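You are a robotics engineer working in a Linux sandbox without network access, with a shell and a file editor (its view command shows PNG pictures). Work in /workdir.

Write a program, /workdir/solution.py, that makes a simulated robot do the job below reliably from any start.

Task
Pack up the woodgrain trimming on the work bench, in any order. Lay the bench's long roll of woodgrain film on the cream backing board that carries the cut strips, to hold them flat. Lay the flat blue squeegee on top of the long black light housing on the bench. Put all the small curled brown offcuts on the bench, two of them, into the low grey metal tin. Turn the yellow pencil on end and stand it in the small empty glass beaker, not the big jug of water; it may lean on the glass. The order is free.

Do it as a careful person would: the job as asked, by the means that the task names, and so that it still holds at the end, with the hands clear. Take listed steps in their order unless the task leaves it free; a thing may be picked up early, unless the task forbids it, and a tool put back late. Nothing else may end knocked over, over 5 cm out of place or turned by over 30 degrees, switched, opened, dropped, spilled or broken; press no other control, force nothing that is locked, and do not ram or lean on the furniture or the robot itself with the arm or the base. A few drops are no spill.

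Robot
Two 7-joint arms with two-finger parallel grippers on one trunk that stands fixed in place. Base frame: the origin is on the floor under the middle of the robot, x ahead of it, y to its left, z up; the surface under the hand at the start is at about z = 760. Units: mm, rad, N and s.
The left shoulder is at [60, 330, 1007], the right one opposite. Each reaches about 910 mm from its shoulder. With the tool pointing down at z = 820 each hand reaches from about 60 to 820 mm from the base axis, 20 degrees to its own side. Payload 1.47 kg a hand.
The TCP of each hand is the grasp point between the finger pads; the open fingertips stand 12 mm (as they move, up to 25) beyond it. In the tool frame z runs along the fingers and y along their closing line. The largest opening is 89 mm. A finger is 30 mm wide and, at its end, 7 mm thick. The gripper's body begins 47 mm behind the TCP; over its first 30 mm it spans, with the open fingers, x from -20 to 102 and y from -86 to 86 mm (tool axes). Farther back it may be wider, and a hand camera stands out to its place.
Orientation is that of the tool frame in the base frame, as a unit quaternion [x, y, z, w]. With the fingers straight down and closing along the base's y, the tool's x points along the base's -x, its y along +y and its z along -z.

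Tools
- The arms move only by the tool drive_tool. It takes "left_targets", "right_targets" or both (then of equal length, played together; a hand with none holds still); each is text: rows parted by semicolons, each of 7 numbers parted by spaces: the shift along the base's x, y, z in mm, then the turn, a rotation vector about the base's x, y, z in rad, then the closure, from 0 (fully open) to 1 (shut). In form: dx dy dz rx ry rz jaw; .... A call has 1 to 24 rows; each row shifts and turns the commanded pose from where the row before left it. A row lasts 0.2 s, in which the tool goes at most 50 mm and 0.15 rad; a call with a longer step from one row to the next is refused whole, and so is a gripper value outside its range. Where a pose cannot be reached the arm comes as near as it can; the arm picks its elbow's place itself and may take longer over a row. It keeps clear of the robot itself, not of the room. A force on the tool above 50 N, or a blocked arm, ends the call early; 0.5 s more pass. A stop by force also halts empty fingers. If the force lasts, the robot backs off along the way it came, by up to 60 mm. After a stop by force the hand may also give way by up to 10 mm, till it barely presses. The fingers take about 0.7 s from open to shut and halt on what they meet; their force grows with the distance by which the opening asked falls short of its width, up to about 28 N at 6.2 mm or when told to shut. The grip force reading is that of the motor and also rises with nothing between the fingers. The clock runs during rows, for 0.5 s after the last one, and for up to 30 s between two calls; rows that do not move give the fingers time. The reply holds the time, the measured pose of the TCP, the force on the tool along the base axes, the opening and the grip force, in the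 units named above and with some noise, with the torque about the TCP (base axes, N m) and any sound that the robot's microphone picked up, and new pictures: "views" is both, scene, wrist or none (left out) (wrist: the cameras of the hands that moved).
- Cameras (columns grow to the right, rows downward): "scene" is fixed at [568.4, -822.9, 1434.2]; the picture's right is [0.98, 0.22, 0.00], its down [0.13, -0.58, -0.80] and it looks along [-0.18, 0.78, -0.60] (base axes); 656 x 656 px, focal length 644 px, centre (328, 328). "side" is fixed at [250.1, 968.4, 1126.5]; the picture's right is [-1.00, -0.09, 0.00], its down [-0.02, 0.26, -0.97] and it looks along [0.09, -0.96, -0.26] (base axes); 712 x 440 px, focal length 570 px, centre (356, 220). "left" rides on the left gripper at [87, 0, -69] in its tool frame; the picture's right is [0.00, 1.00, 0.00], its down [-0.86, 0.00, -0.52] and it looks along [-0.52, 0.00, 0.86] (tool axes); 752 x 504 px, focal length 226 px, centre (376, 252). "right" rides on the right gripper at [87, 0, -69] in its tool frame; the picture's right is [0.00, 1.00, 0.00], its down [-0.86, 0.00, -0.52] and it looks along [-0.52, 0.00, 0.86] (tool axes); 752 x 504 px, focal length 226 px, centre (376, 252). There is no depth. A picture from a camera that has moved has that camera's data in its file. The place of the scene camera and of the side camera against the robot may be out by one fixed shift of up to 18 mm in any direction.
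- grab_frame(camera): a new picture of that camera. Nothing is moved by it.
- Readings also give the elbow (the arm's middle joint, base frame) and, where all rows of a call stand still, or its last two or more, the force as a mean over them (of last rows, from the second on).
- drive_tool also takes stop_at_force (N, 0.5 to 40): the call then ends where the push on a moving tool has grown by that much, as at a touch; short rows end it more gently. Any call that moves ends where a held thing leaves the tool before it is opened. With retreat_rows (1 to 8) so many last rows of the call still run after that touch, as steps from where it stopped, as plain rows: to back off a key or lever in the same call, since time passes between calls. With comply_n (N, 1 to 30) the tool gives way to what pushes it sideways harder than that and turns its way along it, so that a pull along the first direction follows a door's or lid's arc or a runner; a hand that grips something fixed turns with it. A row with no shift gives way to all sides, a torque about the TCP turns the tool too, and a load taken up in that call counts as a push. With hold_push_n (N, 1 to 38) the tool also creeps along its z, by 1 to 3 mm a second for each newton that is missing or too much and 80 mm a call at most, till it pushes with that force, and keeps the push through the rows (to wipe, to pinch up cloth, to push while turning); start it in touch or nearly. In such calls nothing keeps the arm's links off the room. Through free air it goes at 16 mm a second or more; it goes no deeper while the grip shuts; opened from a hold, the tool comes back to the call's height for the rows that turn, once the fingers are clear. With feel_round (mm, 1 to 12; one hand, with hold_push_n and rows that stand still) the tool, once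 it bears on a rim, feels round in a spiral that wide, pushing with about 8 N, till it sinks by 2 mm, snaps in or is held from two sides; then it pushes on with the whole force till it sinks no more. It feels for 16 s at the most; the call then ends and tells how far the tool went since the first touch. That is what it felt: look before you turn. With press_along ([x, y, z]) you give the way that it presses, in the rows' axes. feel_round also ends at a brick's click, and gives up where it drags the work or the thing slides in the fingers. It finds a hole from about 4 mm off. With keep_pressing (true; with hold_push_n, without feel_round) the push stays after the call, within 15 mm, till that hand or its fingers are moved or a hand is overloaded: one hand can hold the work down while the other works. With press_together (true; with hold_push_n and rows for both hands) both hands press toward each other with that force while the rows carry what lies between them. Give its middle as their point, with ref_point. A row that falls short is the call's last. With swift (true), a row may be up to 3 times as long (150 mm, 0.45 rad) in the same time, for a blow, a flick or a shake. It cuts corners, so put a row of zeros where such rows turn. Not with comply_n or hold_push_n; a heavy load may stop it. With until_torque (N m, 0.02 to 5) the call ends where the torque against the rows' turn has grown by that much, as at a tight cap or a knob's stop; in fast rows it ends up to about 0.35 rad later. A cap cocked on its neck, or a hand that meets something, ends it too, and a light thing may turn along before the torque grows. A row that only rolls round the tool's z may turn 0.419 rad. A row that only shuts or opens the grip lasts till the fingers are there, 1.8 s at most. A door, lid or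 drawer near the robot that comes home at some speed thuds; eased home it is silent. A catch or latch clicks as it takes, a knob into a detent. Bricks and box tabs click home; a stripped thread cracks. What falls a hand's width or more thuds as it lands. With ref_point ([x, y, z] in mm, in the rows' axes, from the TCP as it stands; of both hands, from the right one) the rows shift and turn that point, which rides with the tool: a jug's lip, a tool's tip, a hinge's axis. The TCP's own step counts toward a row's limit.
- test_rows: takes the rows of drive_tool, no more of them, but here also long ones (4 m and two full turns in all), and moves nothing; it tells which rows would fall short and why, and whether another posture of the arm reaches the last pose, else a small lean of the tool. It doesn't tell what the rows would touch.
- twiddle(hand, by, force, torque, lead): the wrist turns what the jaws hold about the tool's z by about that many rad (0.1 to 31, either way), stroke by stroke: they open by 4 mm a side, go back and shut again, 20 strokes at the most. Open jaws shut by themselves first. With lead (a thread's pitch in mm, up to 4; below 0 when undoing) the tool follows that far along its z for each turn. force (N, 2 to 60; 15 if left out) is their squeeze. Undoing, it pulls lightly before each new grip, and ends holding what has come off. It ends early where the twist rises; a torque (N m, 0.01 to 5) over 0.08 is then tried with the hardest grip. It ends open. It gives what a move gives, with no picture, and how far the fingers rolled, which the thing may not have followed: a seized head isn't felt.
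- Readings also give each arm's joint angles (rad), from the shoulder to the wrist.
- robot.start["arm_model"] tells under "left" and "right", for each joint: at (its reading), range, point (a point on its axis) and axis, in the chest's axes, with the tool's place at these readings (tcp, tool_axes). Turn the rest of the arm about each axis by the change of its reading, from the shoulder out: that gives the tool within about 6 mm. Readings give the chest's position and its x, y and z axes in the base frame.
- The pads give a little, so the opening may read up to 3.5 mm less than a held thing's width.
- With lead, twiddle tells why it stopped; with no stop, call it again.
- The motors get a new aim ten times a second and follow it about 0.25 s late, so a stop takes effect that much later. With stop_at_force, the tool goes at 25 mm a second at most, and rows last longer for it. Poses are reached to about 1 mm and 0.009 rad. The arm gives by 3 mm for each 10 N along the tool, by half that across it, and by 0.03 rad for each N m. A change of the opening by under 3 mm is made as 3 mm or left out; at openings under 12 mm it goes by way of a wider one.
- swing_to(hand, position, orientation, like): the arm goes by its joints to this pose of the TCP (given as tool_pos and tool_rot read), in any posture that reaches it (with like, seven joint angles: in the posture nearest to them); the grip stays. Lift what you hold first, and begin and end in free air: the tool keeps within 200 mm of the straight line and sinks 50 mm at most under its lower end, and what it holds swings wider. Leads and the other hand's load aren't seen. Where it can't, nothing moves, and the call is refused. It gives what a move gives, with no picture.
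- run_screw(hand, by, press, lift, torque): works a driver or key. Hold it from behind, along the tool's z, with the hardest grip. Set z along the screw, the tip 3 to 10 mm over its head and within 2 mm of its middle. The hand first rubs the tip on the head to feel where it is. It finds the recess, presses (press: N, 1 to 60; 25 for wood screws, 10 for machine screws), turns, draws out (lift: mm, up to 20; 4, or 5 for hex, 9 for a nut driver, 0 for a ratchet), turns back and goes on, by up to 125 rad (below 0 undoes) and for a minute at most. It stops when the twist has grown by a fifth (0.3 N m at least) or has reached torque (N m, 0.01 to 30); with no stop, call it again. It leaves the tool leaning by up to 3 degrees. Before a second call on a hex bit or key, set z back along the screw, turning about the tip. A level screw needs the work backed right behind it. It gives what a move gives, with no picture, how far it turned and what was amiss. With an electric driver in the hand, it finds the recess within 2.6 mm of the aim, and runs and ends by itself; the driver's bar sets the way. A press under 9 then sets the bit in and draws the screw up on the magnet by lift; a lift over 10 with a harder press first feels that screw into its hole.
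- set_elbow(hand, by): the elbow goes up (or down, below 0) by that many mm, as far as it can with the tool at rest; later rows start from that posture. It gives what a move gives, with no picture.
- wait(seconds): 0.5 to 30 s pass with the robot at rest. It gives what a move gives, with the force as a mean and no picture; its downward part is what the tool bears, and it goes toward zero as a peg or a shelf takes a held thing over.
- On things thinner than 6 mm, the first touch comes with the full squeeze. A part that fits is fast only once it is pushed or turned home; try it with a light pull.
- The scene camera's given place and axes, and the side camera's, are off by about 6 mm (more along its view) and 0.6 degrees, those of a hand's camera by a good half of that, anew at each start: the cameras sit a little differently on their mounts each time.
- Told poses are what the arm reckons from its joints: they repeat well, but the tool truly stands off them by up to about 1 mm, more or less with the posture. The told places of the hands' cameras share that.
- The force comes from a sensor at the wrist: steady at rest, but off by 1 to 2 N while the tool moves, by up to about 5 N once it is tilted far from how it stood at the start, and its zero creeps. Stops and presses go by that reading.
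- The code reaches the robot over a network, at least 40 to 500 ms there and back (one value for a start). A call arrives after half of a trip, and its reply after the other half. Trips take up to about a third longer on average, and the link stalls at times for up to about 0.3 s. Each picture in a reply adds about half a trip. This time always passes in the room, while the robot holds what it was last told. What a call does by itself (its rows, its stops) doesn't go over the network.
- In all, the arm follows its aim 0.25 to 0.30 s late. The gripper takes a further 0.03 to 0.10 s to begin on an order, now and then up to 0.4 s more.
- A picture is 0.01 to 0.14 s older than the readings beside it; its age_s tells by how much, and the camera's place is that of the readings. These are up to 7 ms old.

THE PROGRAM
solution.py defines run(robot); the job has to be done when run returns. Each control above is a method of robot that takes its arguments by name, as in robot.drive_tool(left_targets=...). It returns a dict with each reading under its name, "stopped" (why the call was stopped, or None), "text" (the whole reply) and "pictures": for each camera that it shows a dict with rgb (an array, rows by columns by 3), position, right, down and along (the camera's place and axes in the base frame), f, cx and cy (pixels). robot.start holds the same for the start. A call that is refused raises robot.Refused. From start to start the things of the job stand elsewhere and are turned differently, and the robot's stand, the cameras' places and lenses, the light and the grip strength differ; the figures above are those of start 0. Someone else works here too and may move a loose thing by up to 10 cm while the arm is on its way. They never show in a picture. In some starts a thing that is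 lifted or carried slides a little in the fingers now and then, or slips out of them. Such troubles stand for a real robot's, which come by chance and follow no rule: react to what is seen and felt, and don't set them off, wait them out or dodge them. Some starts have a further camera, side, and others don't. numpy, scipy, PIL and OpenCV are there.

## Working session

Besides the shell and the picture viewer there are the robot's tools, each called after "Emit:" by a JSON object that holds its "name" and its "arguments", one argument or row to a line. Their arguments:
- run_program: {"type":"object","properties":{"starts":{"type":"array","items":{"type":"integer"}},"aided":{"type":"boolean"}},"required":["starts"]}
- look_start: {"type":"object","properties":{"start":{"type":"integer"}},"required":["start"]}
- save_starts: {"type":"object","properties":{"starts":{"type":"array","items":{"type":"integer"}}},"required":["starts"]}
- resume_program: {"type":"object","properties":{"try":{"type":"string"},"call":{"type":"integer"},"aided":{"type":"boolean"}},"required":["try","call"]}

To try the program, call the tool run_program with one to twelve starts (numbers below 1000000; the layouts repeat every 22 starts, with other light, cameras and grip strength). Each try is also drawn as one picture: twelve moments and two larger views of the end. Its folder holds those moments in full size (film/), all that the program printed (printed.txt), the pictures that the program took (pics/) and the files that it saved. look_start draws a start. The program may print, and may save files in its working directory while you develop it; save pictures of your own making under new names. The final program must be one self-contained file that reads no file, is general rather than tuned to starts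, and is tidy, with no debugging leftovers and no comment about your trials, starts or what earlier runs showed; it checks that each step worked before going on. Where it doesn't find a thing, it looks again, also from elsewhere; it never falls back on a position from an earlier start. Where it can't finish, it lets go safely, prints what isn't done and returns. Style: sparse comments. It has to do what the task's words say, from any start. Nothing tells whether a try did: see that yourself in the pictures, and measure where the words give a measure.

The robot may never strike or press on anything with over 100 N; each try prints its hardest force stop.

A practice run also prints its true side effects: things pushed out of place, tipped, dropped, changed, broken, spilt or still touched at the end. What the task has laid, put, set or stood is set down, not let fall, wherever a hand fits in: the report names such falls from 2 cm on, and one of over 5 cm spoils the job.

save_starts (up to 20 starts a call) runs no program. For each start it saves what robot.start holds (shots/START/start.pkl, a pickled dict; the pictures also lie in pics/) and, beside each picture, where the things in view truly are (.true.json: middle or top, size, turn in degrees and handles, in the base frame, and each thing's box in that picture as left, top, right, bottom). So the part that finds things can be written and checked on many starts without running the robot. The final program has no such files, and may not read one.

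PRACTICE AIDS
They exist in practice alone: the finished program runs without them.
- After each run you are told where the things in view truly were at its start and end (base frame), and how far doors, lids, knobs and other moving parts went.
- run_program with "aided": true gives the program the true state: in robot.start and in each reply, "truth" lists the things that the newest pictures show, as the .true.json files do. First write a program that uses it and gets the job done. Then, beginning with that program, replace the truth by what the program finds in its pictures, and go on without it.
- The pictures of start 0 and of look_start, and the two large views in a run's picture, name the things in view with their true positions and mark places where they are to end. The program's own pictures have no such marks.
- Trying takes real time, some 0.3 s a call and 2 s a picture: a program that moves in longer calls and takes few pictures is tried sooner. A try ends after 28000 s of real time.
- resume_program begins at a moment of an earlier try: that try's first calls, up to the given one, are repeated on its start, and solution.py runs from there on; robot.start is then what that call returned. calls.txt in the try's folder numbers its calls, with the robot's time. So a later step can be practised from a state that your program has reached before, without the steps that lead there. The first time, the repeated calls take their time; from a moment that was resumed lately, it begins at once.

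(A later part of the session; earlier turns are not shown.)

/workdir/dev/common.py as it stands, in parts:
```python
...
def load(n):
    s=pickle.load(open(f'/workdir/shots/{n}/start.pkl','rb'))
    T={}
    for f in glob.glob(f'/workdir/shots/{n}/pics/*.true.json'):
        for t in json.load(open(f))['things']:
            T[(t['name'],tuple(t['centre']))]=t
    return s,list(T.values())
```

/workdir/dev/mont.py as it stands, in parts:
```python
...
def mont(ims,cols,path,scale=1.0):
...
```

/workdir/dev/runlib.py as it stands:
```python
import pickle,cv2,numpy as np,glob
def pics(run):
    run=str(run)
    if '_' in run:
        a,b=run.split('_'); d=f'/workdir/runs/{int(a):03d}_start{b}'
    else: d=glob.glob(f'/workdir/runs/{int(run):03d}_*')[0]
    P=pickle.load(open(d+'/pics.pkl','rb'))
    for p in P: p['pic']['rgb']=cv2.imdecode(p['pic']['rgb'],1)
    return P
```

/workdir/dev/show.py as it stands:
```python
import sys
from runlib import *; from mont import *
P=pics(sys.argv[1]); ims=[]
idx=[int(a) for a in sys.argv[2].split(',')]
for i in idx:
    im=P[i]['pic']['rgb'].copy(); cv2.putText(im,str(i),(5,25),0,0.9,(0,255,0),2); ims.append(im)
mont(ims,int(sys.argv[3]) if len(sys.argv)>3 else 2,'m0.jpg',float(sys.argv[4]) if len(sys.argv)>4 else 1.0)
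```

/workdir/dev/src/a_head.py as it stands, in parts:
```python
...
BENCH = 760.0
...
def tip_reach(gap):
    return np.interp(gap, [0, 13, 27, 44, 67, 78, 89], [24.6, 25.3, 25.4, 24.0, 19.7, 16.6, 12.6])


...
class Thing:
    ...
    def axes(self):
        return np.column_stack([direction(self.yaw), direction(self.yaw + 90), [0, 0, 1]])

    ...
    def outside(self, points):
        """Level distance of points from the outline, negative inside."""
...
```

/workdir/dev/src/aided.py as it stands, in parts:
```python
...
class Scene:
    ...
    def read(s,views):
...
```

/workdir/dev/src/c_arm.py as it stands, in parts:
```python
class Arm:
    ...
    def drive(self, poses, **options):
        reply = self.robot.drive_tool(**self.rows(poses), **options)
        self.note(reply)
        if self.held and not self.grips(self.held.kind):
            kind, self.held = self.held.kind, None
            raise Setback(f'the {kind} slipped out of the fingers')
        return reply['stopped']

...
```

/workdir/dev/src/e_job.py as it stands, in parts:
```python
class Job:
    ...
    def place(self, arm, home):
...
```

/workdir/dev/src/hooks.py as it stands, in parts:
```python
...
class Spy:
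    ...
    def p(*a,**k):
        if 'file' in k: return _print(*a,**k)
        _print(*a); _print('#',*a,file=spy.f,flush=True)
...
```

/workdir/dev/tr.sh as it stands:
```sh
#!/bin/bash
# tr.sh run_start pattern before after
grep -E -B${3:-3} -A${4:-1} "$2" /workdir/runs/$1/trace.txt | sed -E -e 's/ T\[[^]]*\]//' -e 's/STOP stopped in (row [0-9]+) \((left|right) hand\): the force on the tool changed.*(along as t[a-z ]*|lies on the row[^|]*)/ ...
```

Emit:
{"name": "run_program", "arguments": {
  "starts": [14,3,15,16,18,20,21],
  "aided": true
}}

```text
start 14: the program ran to its end; ended at 285 s after 191 calls; force stops 0; side effects: none; picture: runs/010_start14/film.png
truly, at the start (base frame, mm): roll of teak film middle [414.0, 120.0, 794.0], turned -90.0 degrees; waxed backing board middle [550.0, 70.0, 762.0], turned -90.0 degrees; felt-edged squeegee middle [349.0, 507.0, 768.0], turned 20.0 degrees; bare light housing middle [766.0, 49.0, 785.0], turned 109.0 degrees; curled offcut middle [341.0, 300.0, 768.0], turned 34.0 degrees; scrap tin middle [419.0, -216.0, 785.0], turned 176.0 degrees; curled offcut middle [254.0, 186.0, 768.0], turned -9.0 degrees; pencil middle [319.0, 99.0, 764.0], turned -111.0 degrees; lab beaker middle [278.0, -294.0, 807.0], turned -131.0 degrees; short woodgrain strip middle [518.0, -67.0, 764.0], turned -90.0 degrees; narrow woodgrain strip middle [487.0, 70.0, 764.0], turned -90.0 degrees; short woodgrain strip middle [518.0, 207.0, 764.0], turned -90.0 degrees; long woodgrain strip middle [552.0, 70.0, 764.0], turned -90.0 degrees; wide woodgrain strip middle [598.0, 70.0, 764.0], turned -90.0 degrees
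truly, at the end (base frame, mm): roll of teak film middle [549.0, 70.0, 800.0], turned -90.0 degrees; waxed backing board middle [550.0, 70.0, 762.0], turned -90.0 degrees; felt-edged squeegee middle [766.0, 50.0, 817.0], turned -22.0 degrees; bare light housing middle [766.0, 49.0, 785.0], turned 109.0 degrees; curled offcut middle [423.0, -216.0, 772.0], turned 34.0 degrees; scrap tin middle [419.0, -216.0, 785.0], turned 176.0 degrees; curled offcut middle [394.0, -216.0, 772.0], turned -179.0 degrees; pencil middle [274.0, -312.0, 839.0], turned -108.0 degrees; lab beaker middle [278.0, -294.0, 807.0], turned -131.0 degrees; measuring jug middle [550.0, -525.0, 832.0], turned -90.0 degrees; kitchen scale tare button middle [504.0, -825.0, 779.0], slid to -0.0 (shut 0.0, open 2.0); kitchen scale middle [590.0, -770.0, 769.0], turned -90.0 degrees
truly, parts that move: glass cleaner trigger turns from 0 (shut) to 20 (open) degrees: -0 at the start, -0 to -0 on the way, -0 at the end; kitchen scale tare button slides from 0 (shut) to 2 (open) mm: -0 at the start, -0 to -0 on the way, -0 at the end
the squeegee slipped out of the fingers
short squeegee 8.5
short roll 3.9
the offcut has been moved
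short offcut -0.4
short offcut 17.8
short pencil 0.8

start 3: the program ran to its end; ended at 314 s after 179 calls; force stops 0; side effects: none; picture: runs/010_start3/film.png
truly, at the start (base frame, mm): roll of teak film middle [400.0, 286.0, 794.0], turned 90.0 degrees; waxed backing board middle [550.0, 70.0, 762.0], turned -90.0 degrees; felt-edged squeegee middle [251.0, 218.0, 768.0], turned 1.0 degrees; bare light housing middle [734.0, 99.0, 785.0], turned -90.0 degrees; curled offcut middle [315.0, 71.0, 768.0], turned 63.0 degrees; scrap tin middle [403.0, -351.0, 785.0], turned 93.0 degrees; curled offcut middle [258.0, 109.0, 768.0], turned 126.0 degrees; pencil middle [424.0, -41.0, 764.0], turned -80.0 degrees; lab beaker middle [261.0, -275.0, 807.0], turned -51.0 degrees; short woodgrain strip middle [518.0, 207.0, 764.0], turned -90.0 degrees; narrow woodgrain strip middle [487.0, 70.0, 764.0], turned -90.0 degrees; long woodgrain strip middle [552.0, 70.0, 764.0], turned -90.0 degrees; wide woodgrain strip middle [598.0, 70.0, 764.0], turned -90.0 degrees; short woodgrain strip middle [518.0, -67.0, 764.0], turned -90.0 degrees; yellow duster middle [575.0, 476.0, 761.0], its own corners [[469.0, 576.0, 761.0], [471.0, 382.0, 762.0], [668.0, 383.0, 764.0], [667.0, 577.0, 762.0]], 100% lying open
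truly, at the end (base frame, mm): roll of teak film middle [550.0, 69.0, 800.0], turned 90.0 degrees; waxed backing board middle [550.0, 70.0, 762.0], turned -90.0 degrees; felt-edged squeegee middle [734.0, 99.0, 817.0], turned 32.0 degrees; bare light housing middle [734.0, 99.0, 785.0], turned -90.0 degrees; curled offcut middle [403.0, -346.0, 772.0], turned 86.0 degrees; scrap tin middle [403.0, -351.0, 785.0], turned 93.0 degrees; curled offcut middle [401.0, -369.0, 772.0], turned -94.0 degrees; pencil middle [255.0, -292.0, 838.0], turned -113.0 degrees; lab beaker middle [261.0, -275.0, 807.0], turned -51.0 degrees; measuring jug middle [550.0, -525.0, 832.0], turned -90.0 degrees; kitchen scale tare button middle [504.0, -825.0, 779.0], slid to -0.0 (shut 0.0, open 2.0); kitchen scale middle [590.0, -770.0, 769.0], turned -90.0 degrees
truly, parts that move: kitchen scale tare button slides from 0 (shut) to 2 (open) mm: -0 at the start, -0 to -0 on the way, -0 at the end
short squeegee 5.8
the roll slipped out of the fingers
short roll 10.3
short offcut -0.3
short offcut 18.3
short pencil 0.3

start 15: the program ran to its end; ended at 1490 s after 948 calls; force stops 0; side effects: beaker tipped; pencil on the floor; beaker was pushed out of place; picture: runs/010_start15/film.png
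truly, at the start (base frame, mm): roll of teak film middle [464.0, 120.0, 794.0], turned -90.0 degrees; waxed backing board middle [600.0, 70.0, 762.0], turned -90.0 degrees; felt-edged squeegee middle [439.0, 444.0, 768.0], turned 119.0 degrees; bare light housing middle [854.0, 57.0, 785.0], turned -71.0 degrees; curled offcut middle [323.0, 476.0, 768.0], turned -95.0 degrees; scrap tin middle [369.0, -321.0, 785.0], turned -154.0 degrees; curled offcut middle [407.0, -12.0, 768.0], turned 167.0 degrees; pencil middle [334.0, 92.0, 764.0], turned -21.0 degrees; lab beaker middle [334.0, -19.0, 807.0], turned 158.0 degrees; short woodgrain strip middle [568.0, 207.0, 764.0], turned -90.0 degrees; short woodgrain strip middle [568.0, -67.0, 764.0], turned -90.0 degrees; narrow woodgrain strip middle [537.0, 70.0, 764.0], turned -90.0 degrees; long woodgrain strip middle [602.0, 70.0, 764.0], turned -90.0 degrees; yellow duster middle [625.0, 476.0, 761.0], its own corners [[519.0, 576.0, 761.0], [521.0, 382.0, 762.0], [718.0, 383.0, 764.0], [717.0, 577.0, 762.0]], 100% lying open
truly, at the end (base frame, mm): roll of teak film middle [600.0, 69.0, 800.0], turned -90.0 degrees; waxed backing board middle [600.0, 70.0, 762.0], turned -90.0 degrees; felt-edged squeegee middle [842.0, 95.0, 817.0], turned 161.0 degrees; bare light housing middle [854.0, 57.0, 785.0], turned -71.0 degrees; curled offcut middle [369.0, -316.0, 772.0], turned -90.0 degrees; scrap tin middle [369.0, -321.0, 785.0], turned -154.0 degrees; curled offcut middle [365.0, -302.0, 781.0], turned -180.0 degrees; pencil middle [208.0, -235.0, 4.0], turned 159.0 degrees; lab beaker middle [359.0, -96.0, 793.0], turned -74.0 degrees; measuring jug middle [600.0, -525.0, 832.0], turned -90.0 degrees
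truly, parts that move: glass cleaner trigger turns from 0 (shut) to 20 (open) degrees: -0 at the start, -0 to -0 on the way, -0 at the end; kitchen scale tare button slides from 0 (shut) to 2 (open) mm: -0 at the start, -0 to -0 on the way, -0 at the end; middle bench drawer slides from 0 (shut) to 320 (open) mm: 0 at the start, 0 to 0 on the way, 0 at the end; left bench drawer slides from 0 (shut) to 320 (open) mm: 0 at the start, 0 to 0 on the way, 0 at the end; right bench drawer slides from 0 (shut) to 320 (open) mm: 0 at the start, 0 to 0 on the way, 0 at the end
short squeegee 3.9
short roll 4.2
the offcut slipped out of the fingers
short offcut -0.6
short offcut 23.0
short pencil 62.4
short pencil -0.9
short pencil 63.2
the fingers closed to 0 mm on the pencil
the fingers closed to 0 mm on the pencil
the fingers closed to 0 mm on the pencil
the fingers closed to 0 mm on the pencil
the fingers closed to 0 mm on the pencil
the fingers closed to 0 mm on the pencil
the fingers closed to 0 mm on the pencil
the fingers closed to 0 mm on the pencil
the fingers closed to 0 mm on the pencil
the fingers closed to 0 mm on the pencil
the fingers closed to 0 mm on the pencil
the fingers closed to 0 mm on the pencil
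the fingers closed to 0 mm on the pencil
the fingers closed to 0 mm on the pencil
the fingers closed to 0 mm on the pencil
the fingers closed to 0 mm on the pencil
the fingers closed to 0 mm on the pencil
the fingers closed to 0 mm on the pencil
the fingers closed to 0 mm on the pencil
the fingers closed to 0 mm on the pencil
the fingers closed to 0 mm on the pencil
the fingers closed to 0 mm on the pencil

start 16: the program ran to its end; ended at 281 s after 179 calls; force stops 0; side effects: none; picture: runs/010_start16/film.png
truly, at the start (base frame, mm): roll of teak film middle [399.0, 227.0, 794.0], turned 90.0 degrees; waxed backing board middle [550.0, 70.0, 762.0], turned -90.0 degrees; felt-edged squeegee middle [297.0, 359.0, 768.0], turned -159.0 degrees; bare light housing middle [724.0, 70.0, 785.0], turned -90.0 degrees; curled offcut middle [261.0, 453.0, 768.0], turned 19.0 degrees; scrap tin middle [397.0, -84.0, 785.0], turned 71.0 degrees; curled offcut middle [279.0, 270.0, 768.0], turned -49.0 degrees; pencil middle [347.0, 163.0, 764.0], turned -87.0 degrees; lab beaker middle [278.0, -382.0, 807.0], turned -29.0 degrees; short woodgrain strip middle [518.0, -67.0, 764.0], turned -90.0 degrees; narrow woodgrain strip middle [487.0, 70.0, 764.0], turned -90.0 degrees; long woodgrain strip middle [552.0, 70.0, 764.0], turned -90.0 degrees; yellow duster middle [575.0, 476.0, 761.0], its own corners [[469.0, 576.0, 761.0], [471.0, 382.0, 762.0], [668.0, 383.0, 764.0], [667.0, 577.0, 762.0]], 100% lying open; wide woodgrain strip middle [598.0, 70.0, 764.0], turned -90.0 degrees; short woodgrain strip middle [518.0, 207.0, 764.0], turned -90.0 degrees
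truly, at the end (base frame, mm): roll of teak film middle [569.0, 68.0, 797.0], turned 90.0 degrees; waxed backing board middle [561.0, 69.0, 762.0], turned -90.0 degrees; felt-edged squeegee middle [725.0, 69.0, 817.0], turned -149.0 degrees; bare light housing middle [724.0, 70.0, 785.0], turned -90.0 degrees; curled offcut middle [398.0, -84.0, 772.0], turned 39.0 degrees; scrap tin middle [397.0, -84.0, 785.0], turned 71.0 degrees; curled offcut middle [420.0, -69.0, 780.0], turned -40.0 degrees; pencil middle [274.0, -399.0, 839.0], turned -105.0 degrees; lab beaker middle [278.0, -382.0, 807.0], turned -29.0 degrees; measuring jug middle [550.0, -525.0, 832.0], turned -90.0 degrees; kitchen scale tare button middle [504.0, -825.0, 779.0], slid to -0.0 (shut 0.0, open 2.0); kitchen scale middle [590.0, -770.0, 769.0], turned -90.0 degrees
truly, parts that move: kitchen scale tare button slides from 0 (shut) to 2 (open) mm: -0 at the start, -0 to -0 on the way, -0 at the end
short squeegee 8.5
the roll slipped out of the fingers
short roll 6.4
short offcut 0.4
short offcut 16.5
short pencil 0.9

start 18: the program ran to its end; ended at 272 s after 149 calls; force stops 0; side effects: none; picture: runs/010_start18/film.png
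truly, at the start (base frame, mm): roll of teak film middle [414.0, 120.0, 794.0], turned -90.0 degrees; waxed backing board middle [550.0, 70.0, 762.0], turned -90.0 degrees; felt-edged squeegee middle [268.0, 334.0, 768.0], turned -127.0 degrees; bare light housing middle [835.0, 60.0, 785.0], turned 77.0 degrees; curled offcut middle [356.0, 256.0, 768.0], turned -112.0 degrees; scrap tin middle [274.0, -167.0, 785.0], turned 160.0 degrees; curled offcut middle [345.0, 150.0, 768.0], turned 44.0 degrees; pencil middle [268.0, 55.0, 764.0], turned -106.0 degrees; lab beaker middle [418.0, -322.0, 807.0], turned -107.0 degrees; short woodgrain strip middle [518.0, -67.0, 764.0], turned -90.0 degrees; short woodgrain strip middle [518.0, 207.0, 764.0], turned -90.0 degrees; narrow woodgrain strip middle [487.0, 70.0, 764.0], turned -90.0 degrees; long woodgrain strip middle [552.0, 70.0, 764.0], turned -90.0 degrees; wide woodgrain strip middle [598.0, 70.0, 764.0], turned -90.0 degrees; yellow duster middle [575.0, 476.0, 761.0], its own corners [[469.0, 576.0, 761.0], [471.0, 382.0, 762.0], [668.0, 383.0, 764.0], [667.0, 577.0, 762.0]], 100% lying open
truly, at the end (base frame, mm): roll of teak film middle [548.0, 70.0, 800.0], turned -90.0 degrees; waxed backing board middle [550.0, 70.0, 762.0], turned -90.0 degrees; felt-edged squeegee middle [835.0, 58.0, 817.0], turned -13.0 degrees; bare light housing middle [835.0, 60.0, 785.0], turned 77.0 degrees; curled offcut middle [268.0, -169.0, 772.0], turned -156.0 degrees; scrap tin middle [274.0, -167.0, 785.0], turned 160.0 degrees; curled offcut middle [287.0, -162.0, 772.0], turned 19.0 degrees; pencil middle [420.0, -341.0, 839.0], turned -86.0 degrees; lab beaker middle [418.0, -322.0, 807.0], turned -107.0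 degrees; measuring jug middle [550.0, -525.0, 832.0], turned -90.0 degrees; kitchen scale tare button middle [504.0, -825.0, 779.0], slid to -0.0 (shut 0.0, open 2.0); kitchen scale middle [590.0, -770.0, 769.0], turned -90.0 degrees
truly, parts that move: kitchen scale tare button slides from 0 (shut) to 2 (open) mm: -0 at the start, -0 to -0 on the way, -0 at the end
short squeegee 3.7
short roll 4.6
short offcut 0.3
short offcut 17.4
short pencil -0.1

start 20: the program ran to its end; ended at 256 s after 165 calls; force stops 0; side effects: none; picture: runs/010_start20/film.png
truly, at the start (base frame, mm): roll of teak film middle [414.0, 120.0, 794.0], turned -90.0 degrees; waxed backing board middle [550.0, 70.0, 762.0], turned -90.0 degrees; felt-edged squeegee middle [286.0, 429.0, 768.0], turned 64.0 degrees; bare light housing middle [724.0, 70.0, 785.0], turned -90.0 degrees; curled offcut middle [402.0, 445.0, 768.0], turned 114.0 degrees; scrap tin middle [513.0, -283.0, 785.0], turned -7.0 degrees; curled offcut middle [222.0, 67.0, 768.0], turned -133.0 degrees; pencil middle [264.0, 23.0, 764.0], turned -88.0 degrees; lab beaker middle [363.0, -381.0, 807.0], turned -2.0 degrees; short woodgrain strip middle [518.0, 207.0, 764.0], turned -90.0 degrees; narrow woodgrain strip middle [487.0, 70.0, 764.0], turned -90.0 degrees; long woodgrain strip middle [552.0, 70.0, 764.0], turned -90.0 degrees; wide woodgrain strip middle [598.0, 70.0, 764.0], turned -90.0 degrees; short woodgrain strip middle [518.0, -67.0, 764.0], turned -90.0 degrees; yellow duster middle [575.0, 476.0, 761.0], its own corners [[469.0, 576.0, 761.0], [471.0, 382.0, 762.0], [668.0, 383.0, 764.0], [667.0, 577.0, 762.0]], 100% lying open
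truly, at the end (base frame, mm): roll of teak film middle [549.0, 70.0, 800.0], turned -90.0 degrees; waxed backing board middle [550.0, 70.0, 762.0], turned -90.0 degrees; felt-edged squeegee middle [723.0, 70.0, 817.0], turned 90.0 degrees; bare light housing middle [724.0, 70.0, 785.0], turned -90.0 degrees; curled offcut middle [514.0, -299.0, 772.0], turned 47.0 degrees; scrap tin middle [513.0, -283.0, 785.0], turned -7.0 degrees; curled offcut middle [525.0, -279.0, 772.0], turned -127.0 degrees; pencil middle [361.0, -397.0, 838.0], turned 82.0 degrees; lab beaker middle [363.0, -381.0, 807.0], turned -2.0 degrees; measuring jug middle [550.0, -525.0, 832.0], turned -90.0 degrees; kitchen scale middle [590.0, -770.0, 769.0], turned -90.0 degrees
truly, parts that move: glass cleaner trigger turns from 0 (shut) to 20 (open) degrees: -0 at the start, -0 to -0 on the way, -0 at the end; conditioner pump slides from 0 (shut) to 13 (open) mm: -0 at the start, -0 to -0 on the way, -0 at the end
short squeegee 3.4
short roll 4.6
short offcut 1.2
short offcut 14.6
the pencil has been moved
short pencil -0.1

start 21: the program ran to its end; ended at 238 s after 151 calls; force stops 0; side effects: none; picture: runs/010_start21/film.png
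truly, at the start (base frame, mm): roll of teak film middle [464.0, 120.0, 794.0], turned -90.0 degrees; waxed backing board middle [600.0, 70.0, 762.0], turned -90.0 degrees; felt-edged squeegee middle [375.0, 525.0, 768.0], turned -157.0 degrees; bare light housing middle [774.0, 89.0, 785.0], turned 93.0 degrees; curled offcut middle [394.0, 256.0, 768.0], turned -100.0 degrees; scrap tin middle [459.0, -288.0, 785.0], turned 167.0 degrees; curled offcut middle [366.0, 120.0, 768.0], turned -54.0 degrees; pencil middle [287.0, 3.0, 764.0], turned -99.0 degrees; lab beaker middle [334.0, -337.0, 807.0], turned 10.0 degrees; short woodgrain strip middle [568.0, -67.0, 764.0], turned -90.0 degrees; narrow woodgrain strip middle [537.0, 70.0, 764.0], turned -90.0 degrees; long woodgrain strip middle [602.0, 70.0, 764.0], turned -90.0 degrees; short woodgrain strip middle [568.0, 207.0, 764.0], turned -90.0 degrees
truly, at the end (base frame, mm): roll of teak film middle [598.0, 70.0, 800.0], turned -90.0 degrees; waxed backing board middle [600.0, 70.0, 762.0], turned -90.0 degrees; felt-edged squeegee middle [773.0, 87.0, 817.0], turned -177.0 degrees; bare light housing middle [774.0, 89.0, 785.0], turned 93.0 degrees; curled offcut middle [459.0, -287.0, 772.0], turned -84.0 degrees; scrap tin middle [459.0, -288.0, 785.0], turned 167.0 degrees; curled offcut middle [461.0, -312.0, 772.0], turned -88.0 degrees; pencil middle [330.0, -354.0, 839.0], turned -103.0 degrees; lab beaker middle [334.0, -337.0, 807.0], turned 10.0 degrees; measuring jug middle [600.0, -525.0, 832.0], turned -90.0 degrees
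short squeegee 3.8
short roll 5.2
short offcut 0.3
short offcut 16.3
short pencil -0.2
```

```bash
cd /workdir/dev && W=230 ./tr.sh 010_start15 "short pencil 62.4" 14 22 | grep -v -E "test_rows" ; for r in 3 16; do echo; W=250 ./tr.sh 010_start$r "slipped" 3 2 | grep -v test_rows| sed -E -e 's/ F\[[^]]*\]//' -e 's/STOP stopped in (row [0-9]+)[^|]*/STOP \1 /'; done; grep -h -B2 -A1 "slipped" ../runs/010_start15/trace.txt | grep -o -E "\] h.* o[0-9.]+ F|\|.*" 
```

```text
147 233.6 drv right [270.9, 85.6, 864] h-22 t32 o88.8 F[0.9, -0.4, -0.8]
148 233.6 grab_frame right pic42
149 235.8 drv right [270.4, 85.4, 810.9] h-22 t32 o33.6 F[0.7, -0.1, -0.7]
150 235.8 grab_frame right pic43
151 237.4 drv right [271.1, 85.2, 800.7] h-22 t32 o33.6 F[0.5, -0.1, -0.7]
152 239.1 drv right [271.5, 85.2, 789.7] h-22 t32 o33.6 F[0.6, 0.1, -0.3]
153 240.6 drv right [271.4, 85.3, 789.3] h-22 t32 o7.6 F[0.6, 0.5, 1]
154 242.0 drv right [271, 83.8, 810.5] h-22 t32 o7.6 F[0.4, -0.2, -0.9] | pencil [323, 62, 785] y-22.0 t55 rel[34, 1, 52]
156 247.9 drv right [369.5, 3.1, 991] h53 t-31 o7.6 F[0.7, 0.7, -0.7] | pencil [371, 4, 930] y52.0 t75 rel[33, 1, 51]
157 249.6 drv right [387.4, -13.2, 1021] h65 t-42 o7.6 F[0.5, 0.7, -0.6] | pencil [384, -22, 960] y65.0 t81 rel[34, 1, 52]
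158 249.6 grab_frame right pic44
159 251.6 drv right [353.1, -85.3, 1020.7] h66 t-42 o7.6 F[0.8, 0.5, -0.7] | pencil [350, -94, 960] y65.0 t82 rel[34, 0, 51]
160 254.8 drv right [352.9, -85.6, 970.9] h65 t-42 o7.6 F[0.7, 0, -0.5] STOP-F | pencil [350, -91, 911] y66.0 t81 rel[36, 0, 49] | beaker [359, -98, 793] y-74.0 t90
# short pencil 62.4
161 254.8 grab_frame right pic45
162 256.8 drv right [353, -85.4, 970.9] h65 t-42 o25.2 F[0.9, 0.4, -0.1] | pencil [298, -10, 794] y105.0 t105 | beaker [358, -93, 793] y-74.0 t90
163 258.0 wait  | pencil [290, 14, 764] y103.0 t108 | beaker [354, -82, 794] y-75.0 t89
164 259.6 drv right [369.8, -49.6, 1015.3] h65 t-42 o25.2 F[0.8, 0.3, -0.8] | beaker [356, -88, 794] y-74.0 t89
165 261.4 drv right [369.5, -48.2, 1075.2] h65 t-42 o25.2 F[0.8, 0.7, -0.7] | beaker [355, -85, 794] y-75.0 t89
166 262.9 drv right [369.6, -48.4, 1075.2] h65 t-42 o88.8 F[0.9, 0.5, -0.4]
167 262.9 grab_frame right pic46
168 267.7 swing_to right [277.3, 68.5, 1020.2] h-77 t32 o88.8 F[0.6, 0, -0.6]
170 267.7 grab_frame right pic47
171 270.4 drv right [276.9, 68.8, 864] h-77 t32 o88.8 F[0.6, 0.4, -0.7]
172 270.4 grab_frame right pic48
173 272.5 drv right [278.5, 68, 811] h-77 t32 o34.4 F[0.4, 0.5, -0.4]
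174 272.5 grab_frame right pic49
175 274.1 drv right [277.3, 68.7, 800.3] h-77 t32 o34.4 F[0.5, 0.1, -0.6]
176 275.7 drv right [277.2, 68.6, 790] h-77 t32 o34.4 F[0.6, 0.4, -0.5]
177 277.4 drv right [277.2, 68.8, 790] h-77 t32 o7.6 F[0.6, 0.2, -0.4]
178 278.8 drv right [277.2, 68.6, 811.3] h-77 t32 o7.6 F[0.6, 0.2, -0.6] | pencil [289, 14, 785] y103.0 t107 rel[33, 1, 52] | beaker [356, -89, 793] y-74.0 t89
180 280.7 drv right [277, 68.7, 907.7] h-77 t32 o7.6 F[0.7, 0.4, -0.7] | pencil [289, 14, 881] y103.0 t106 rel[33, 1, 52]
181 286.3 drv right [344.3, 18.5, 977.1] h11 t-13 o7.6 F[-0.1, 0.1, -0.4] | pencil [364, 21, 919] y-170.0 t101 rel[33, 1, 52]
182 290.1 drv right [387.9, -13.5, 1020.8] h66 t-42 o7.6 F[0.4, 0.8, -1.1] | pencil [384, -24, 960] y-115.0 t94 rel[33, 1, 52]

49 90.3 drv left [405.3, 286.1, 791] h-90 t0 o83.9
50 91.9 drv left [406.4, 286, 792.4] h-90 t0 o43.7 | roll [404, 286, 795] y90.0 t10 rel[0, 2, -3]
51 94.3 drv left [405.6, 285.9, 836] h-90 t0 o33.9 STOP row 6 | roll [407, 287, 795] y90.0 t18 rel[-1, -1, 41]
# the roll slipped out of the fingers
52 95.4 drv left [405.4, 286, 835.8] h-90 t0 o44.1
53 96.9 drv left [405.6, 286.1, 875.9] h-90 t0 o44.1

50 81.7 drv right [404.3, 227.1, 835.8] h90 t-0 o43.5 | roll [402, 227, 838] y90.0 t10 rel[0, -2, -2]
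52 83.7 drv right [475.3, 150.5, 836] h90 t-0 o34.0 STOP row 5 | roll [463, 203, 790] y90.0 t73 rel[53, -12, 46]
# the roll slipped out of the fingers
53 84.8 drv right [475.1, 150.7, 836] h90 t-0 o44.0
54 86.1 drv right [474.9, 150.5, 875.6] h90 t-0 o44.0
] h-22 t2 o14.4 F
| offcut [407.0, 280.0, 843.0] y-126.0 t75 rel[-7, -1, -17]
] h-22 t2 o24.4 F
| offcut [387.0, 268.0, 768.0] y128.0 t113 rel[-24, 17, 57]
```

```bash
cd /workdir/dev && n=$(grep -n -m1 "| beaker" ../runs/010_start15/trace.txt | cut -d: -f1); sed -n "$((n-9)),$((n+2))p" ../runs/010_start15/trace.txt | sed -E -e 's/ T\[[^]]*\]//' -e 's/drive_tool//' -e 's/\.0([],])/\1/g' | grep -v test_rows | cut -c1-250; python3 show.py 10_15 33,34,35,36,37,38 3 0.7
```

```text
113 184.5  right [369.3, -320.6, 789.6] h2 t-0 o24.0 F[0.9, -0.1, -0.1] q[0.1, -0.2, -0.1, 2.8, -0, 0.5, 0] | offcut [369, -321, 772] y91.0 t113 rel[0, 0, 18]
114 185.8 wait 
115 187.6  right [369.4, -320.8, 859.7] h2 t-0 o24.0 F[0.4, -0.1, -0.2] q[0.1, -0.4, -0.1, 2.8, -0.1, 0.8, 0.1]
116 189.1  right [369.4, -320.5, 859.4] h2 t-0 o88.8 F[0.2, 0, -0.3] q[0.1, -0.4, -0.1, 2.8, -0.1, 0.8, 0]
117 189.1 grab_frame right pic34
118 191.4  right [369.4, -320.1, 1019.5] h2 t-0 o88.8 F[0.3, -0.4, -0.6] q[0.1, -0.6, -0.1, 2.4, -0, 1.3, 0]
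119 195.6 swing_to right [408.6, -3.8, 1019.4] h-103 t20 o88.8 F[0.7, 0.3, -0.4] q[-0, 0.5, 1.1, 1.5, -0.5, 1.8, 2.9]
121 195.6 grab_frame right pic35
122 198.3  right [409.3, -1.8, 863.5] h-103 t20 o90.0 F[0.6, 1, 5] q[0, 0.6, 1, 1.8, -0.6, 1.4, 3] | beaker [337, -18, 809] y157.0 t4 rel[12, 67, 62]
123 198.3 grab_frame right pic36
124 200.1  right [408.7, -6, 818] h-103 t20 o29.6 F[1.2, -0.1, -0.3] q[0.1, 0.6, 0.9, 1.8, -0.6, 1.3, 3] | beaker [353, -81, 794] y-78.0 t88 rel[72, 38, 52]
```

View /workdir/dev/m0.jpg

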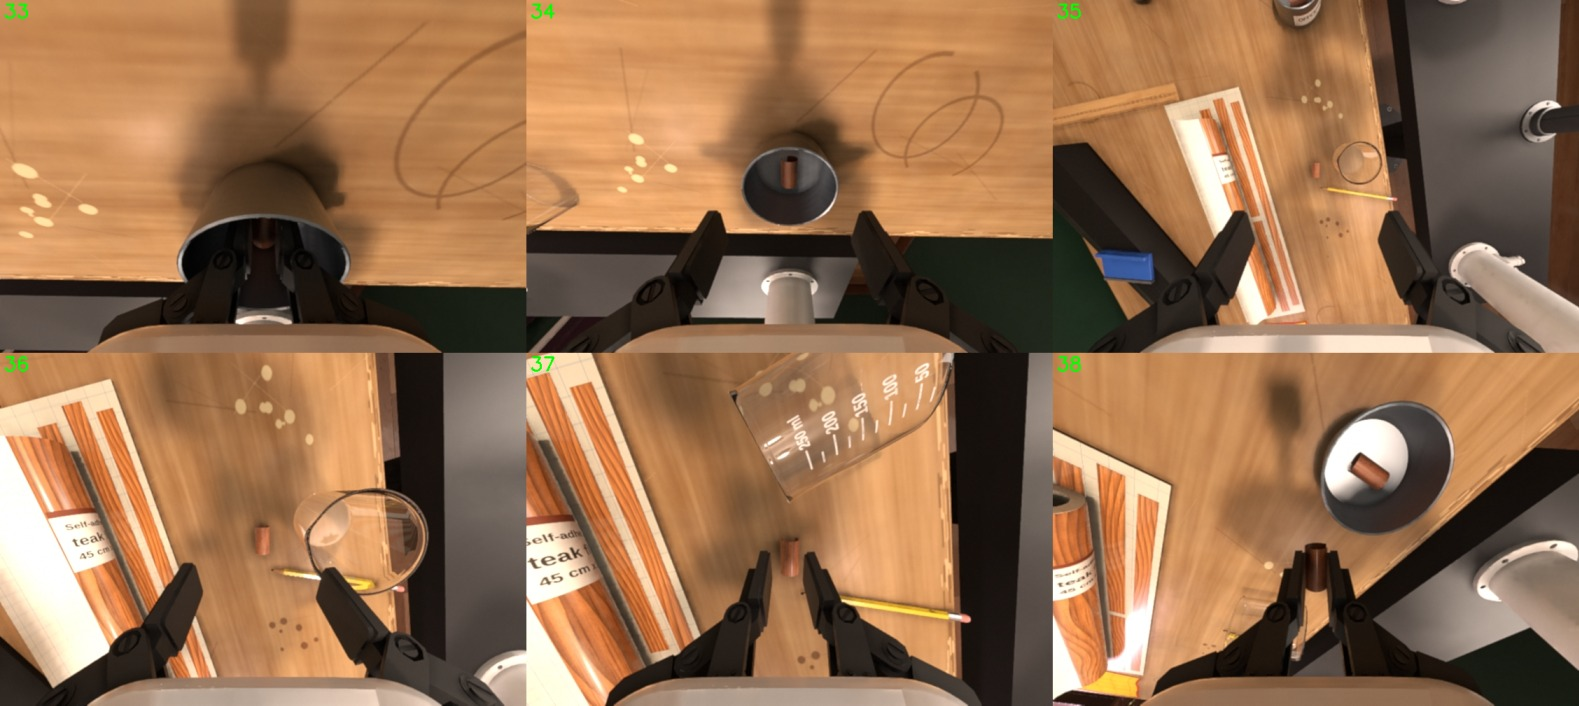

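```bash
cd /workdir/dev && cat > src/b_view.py <<'E'


class View:
    """A picture of a hand camera. Its mount holds the camera's shift and turn from the told place."""

    def __init__(self, picture, mount, hand):
        self.picture, self.mount = picture, mount
        self.told_axes = np.column_stack([picture[key] for key in ('right', 'down', 'along')])
        self.centre = np.array([picture['cx'], picture['cy']]) - 0.5
        self.settle()
        rgb = cv2.GaussianBlur(picture['rgb'].astype(np.float32), (0, 0), 0.7)
        self.log = np.log(rgb + 8)
        self.free = np.ones(rgb.shape[:2], np.uint8)
        for part in hand:
            self.paint(self.free, part, 0)
        self.free = cv2.erode(self.free, np.ones((15, 15), np.uint8))

    def settle(self):
        self.place = self.picture['position'] + self.told_axes @ self.mount[:3]
        self.axes = self.told_axes @ cv2.Rodrigues(np.radians(self.mount[3:]))[0]

    def project(self, points):
        local = (points - self.place) @ self.axes
        return self.centre + self.picture['f'] * local[..., :2] / np.maximum(local[..., 2:], 5)

    def on_plane(self, pixels, z):
        rays = np.column_stack([(pixels - self.centre) / self.picture['f'], np.ones(len(pixels))]) @ self.axes.T
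        return self.place + rays * ((z - self.place[2]) / rays[:, 2])[:, None]

    def paint(self, image, points, value):
        outline = cv2.convexHull(np.round(16 * self.project(points)).astype(np.int32))
        cv2.fillConvexPoly(image, outline, value, shift=4)

    def from_above(self, image, grid, z):
        """The image as a map of the plane at height z."""
        plane = np.column_stack([[grid.step, 0, 0], [0, grid.step, 0], [*grid.corner, z] - self.place])
        lens = np.array([[self.picture['f'], 0, self.centre[0]], [0, self.picture['f'], self.centre[1]], [0, 0, 1]])
        warp = lens @ self.axes.T @ plane
        flat = cv2.warpPerspective(image, warp, grid.size, flags=cv2.INTER_LINEAR | cv2.WARP_INVERSE_MAP)
        columns, rows = np.arange(grid.size[0]), np.arange(grid.size[1])[:, None]
        return flat * (warp[2, 0] * columns + warp[2, 1] * rows + warp[2, 2] > 0)


@dataclass
class Grid:
    corner: tuple
    size: tuple
    step: float

    def at(self, cells, z):
        return np.column_stack([np.asarray(cells) * self.step + self.corner, np.full(len(cells), z)])


def calibrate(views, board):
    """Correct the cameras' mounts so that marks on the bench agree between the views."""
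    grid = Grid((200.0, -550.0), (500, 800), 1.5)
    maps, matches = [], []
    for view in views:
        grey = view.from_above(view.log.mean(axis=2), grid, BENCH + 2)
        detail = cv2.GaussianBlur(grey, (0, 0), 1.2) - cv2.GaussianBlur(grey, (0, 0), 6)
        detail /= np.sqrt(cv2.GaussianBlur(detail ** 2, (0, 0), 8) + 0.02 ** 2)
        seen = cv2.erode(view.from_above(view.free, grid, BENCH + 2), np.ones((17, 17), np.uint8))
        maps.append((view, np.clip(128 + 40 * detail, 0, 255).astype(np.uint8), seen))
    for (one, first, seen), (other, second, also_seen) in itertools.combinations(maps, 2):
        marks = cv2.goodFeaturesToTrack(first, 120, 0.05, 12, mask=seen & also_seen, blockSize=9)
        if marks is None:
            continue
        found, good, error = cv2.calcOpticalFlowPyrLK(first, second, marks, None, winSize=(21, 21), maxLevel=2)
        marks, found = marks[:, 0], found[:, 0]
        keep = (good[:, 0] > 0) & (error[:, 0] < 13) & (np.linalg.norm(found - marks, axis=1) < 14)
        here, there = grid.at(marks[keep], BENCH + 2), grid.at(found[keep], BENCH + 2)
        height = np.where(board.outside(here) < 4, board.top, BENCH)
        matches.append((one, one.project(here), other, other.project(there), height))
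    mounts = list({id(view.mount): view.mount for view in views}.values())

    def misfit(values):
        for mount, value in zip(mounts, values.reshape(-1, 6)):
            mount[:] = value * [3, 3, 3, 0.35, 0.35, 0.35]
        for view in views:
            view.settle()
        gaps = [(one.on_plane(here, z) - other.on_plane(there, z))[:, :2].ravel()
                for one, here, other, there, z in matches]
        return np.concatenate([*gaps, values])

    values = np.zeros(6 * len(mounts))
    for scale in (4.0, 0.8):
        values = least_squares(misfit, values, loss='cauchy', f_scale=scale).x
    return misfit(values)
E
cat > lab.py <<'E'
import sys,glob,pickle,time,os
sys.path.insert(0,'/workdir/dev')
from runlib import *; from mont import *
def build(*names):
    ns={'__name__':'sol'}
    import types
    m=types.ModuleType('sol'); sys.modules['sol']=m
    exec(compile(''.join(open('/workdir/dev/src/'+n).read() for n in names),'sol','exec'),m.__dict__)
    return m
NAMES={'roll of teak film':'roll','waxed backing board':'board','felt-edged squeegee':'squeegee','bare light housing':'housing','curled offcut':'offcut','scrap tin':'tin','pencil':'pencil','lab beaker':'beaker'}
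def to_thing(S,t):
    k=NAMES[t['name']]; x,y,_=t['centre']; yaw=t['yaw']
    if k=='offcut': yaw+=90
    if k=='roll':
        x+=5*np.sin(np.radians(yaw)); y-=5*np.cos(np.radians(yaw))
    return S.Thing(k,x,y,yaw,760. if t['foot_top_z'][0]<763 else t['foot_top_z'][0])
RUNS=['8_2','8_17']+[f'9_{i}' for i in (0,1,4,6,7,9,10,11,12,14)]+[f'10_{i}' for i in (14,3,15,16,18,20,21)]
E
cat >> src/b_view.py <<'E'


def hand_parts(gap):
    """The two fingers and the gripper's body as point clouds in the tool frame."""
    tip, half = tip_reach(gap), gap / 2
    parts = [[(x, y, z) for x in (-20, 38) for y in (-62, 62) for z in (-47, -60)]]
    for side in (-1, 1):
        for outline in ([(half, tip), (half + 7, tip), (half, tip - 55), (half + 15, tip - 45)],
                        [(half - 4, tip - 50), (half + 22, tip - 42), (30, -60), (half / 2 + 55, -55)]):
            parts.append([(x, side * y, z) for x in (-15, 15) for y, z in outline])
    return [np.array(part, float) for part in parts]
E
cat > t1.py <<'E'
from lab import *
S=build('a_head.py','b_view.py')
from scipy.spatial.transform import Rotation
def mk(p,mounts):
    R=Rotation.from_quat(p['rot']).as_matrix()
    return S.View(p['pic'],mounts[p['cam']],[q@R.T+p['pos'] for q in S.hand_parts(p['opening'])])
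for r in RUNS:
    P=pics(r); mounts={'left':np.zeros(6),'right':np.zeros(6)}
    V=[mk(p,mounts) for p in P[:8]]
    board=to_thing(S,P[7]['known']['waxed backing board'])
    t=time.time(); res=S.calibrate(V,board); t=time.time()-t
    a={k:v.copy() for k,v in mounts.items()}
    V=[mk(p,mounts) for p in P[-6:]]; S.calibrate(V,to_thing(S,P[-1]['known']['waxed backing board']))
    print(r,len(res)//2,f'{np.median(abs(res)):.2f} {t:.1f}s',np.round(a['left'],1),np.round(a['right'],1),'d',np.round([abs(a[k]-mounts[k])[:3].max() for k in a],1))
    pickle.dump(a,open(f'/tmp/mount_{r}.pkl','wb'))
P=pics('9_4'); mounts=pickle.load(open('/tmp/mount_9_4.pkl','rb')); ims=[]
for i in (2,10,23,24):
    v=mk(P[i],mounts); im=P[i]['pic']['rgb'].copy(); im[cv2.Canny(v.free*255,50,100)>0]=(0,255,0); ims.append(im)
mont(ims,2,'m0.jpg',0.8)
E
python3 t1.py
```

```text
8_2 1105 0.55 0.3s [ 1.3 -0.5  1.6  0.  -0.1  0.2] [-2.   0.3  6.   0.3 -0.2  0.2] d [0.3 0.2]
8_17 1060 0.53 0.3s [-3.1 -2.9  0.3 -0.4  0.1  0.1] [-0.1  2.7 -5.   0.   0.1 -0.4] d [0.5 0.6]
9_0 1049 0.68 0.3s [-2.7  3.8  5.   0.1 -0.1 -0.2] [ 2.6 -1.9  8.5 -0.2  0.2 -0.2] d [0.4 0.8]
9_1 1001 0.48 0.3s [ 1.3 -1.2  5.   0.1  0.   0.3] [-2.7  2.9 -5.   0.1 -0.1  0.2] d [0.6 0.7]
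9_4 852 0.41 0.3s [ 0.6 -1.7  7.4 -0.1 -0.  -0.3] [ 1.4 -0.9  2.   0.3 -0.2  0.1] d [0.3 0.4]
9_6 779 0.99 0.4s [ 1.7 -3.7  1.9  0.3 -0.1  0.1] [ 3.5  1.7  2.7  0.1 -0.5 -0.4] d [1.1 1.4]
9_7 938 0.61 0.3s [-3.8 -1.5  8.   0.2  0.3 -0.1] [ 0.4 -0.5  8.4 -0.1  0.2 -0.1] d [0.4 0.7]
9_9 949 0.63 0.3s [ 2.1 -0.8  1.4 -0.2 -0.   0.1] [ 0.1  1.6 -3.1 -0.2  0.2 -0.1] d [0.5 0.8]
9_10 1059 0.74 0.3s [-1.2  2.3 -3.4  0.1  0.2 -0.3] [-2.   6.  -4.1  0.3  0.2 -0.2] d [0.2 1.2]
9_11 955 0.60 0.4s [ 2.6 -1.1  7.7 -0.4 -0.1  0.2] [ 0.2 -3.9  0.6  0.4 -0.3  0.3] d [1.4 0.3]
9_12 1110 0.83 0.3s [ 0.3  2.6 -2.3 -0.2 -0.1 -0.2] [-0.3  1.3 -0.7 -0.1  0.2  0.1] d [0.8 0.7]
9_14 975 0.57 0.3s [-3.2 -3.7  8.4 -0.2  0.4  0.5] [-1.7 -0.3  0.   0.2  0.1 -0.1] d [0.7 0.4]
10_14 950 0.60 0.3s [-3.3 -4.   8.5 -0.2  0.4  0.5] [-1.7 -0.4  0.1  0.2  0.1 -0.1] d [0.6 0.5]
10_3 1033 0.69 0.4s [ 0.3  2.   6.1  0.1  0.1 -0.1] [ 1.2 -1.4 -1.2 -0.2  0.1  0.5] d [0.5 1.5]
10_15 760 0.54 0.3s [ 2.8  0.5 -2.8  0.  -0.3 -0.5] [ 0.6 -2.2  5.7  0.1  0.  -0. ] d [0.9 0.6]
10_16 985 0.66 0.3s [ 0.5  3.5 -2.6  0.2  0.1  0.1] [ 1.  -1.4 -3.6  0.3  0.2  0.1] d [0.9 1.3]
10_18 882 0.72 0.3s [ 3.3  3.8 -7.9  0.2  0.3 -0.3] [ 2.   0.8 -3.6 -0.1  0.1 -0.1] d [0.5 0.1]
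10_20 995 0.69 0.3s [ 1.6 -2.6  4.4 -0.3 -0.2 -0.3] [-3.   3.2  4.7 -0.1 -0.5 -0.1] d [0.3 0.7]
10_21 857 0.63 0.3s [-2.3  2.1  1.2  0.  -0.1 -0.2] [ 1.  -0.3 -2.1 -0.1 -0.  -0.1] d [0.6 0.3]
```

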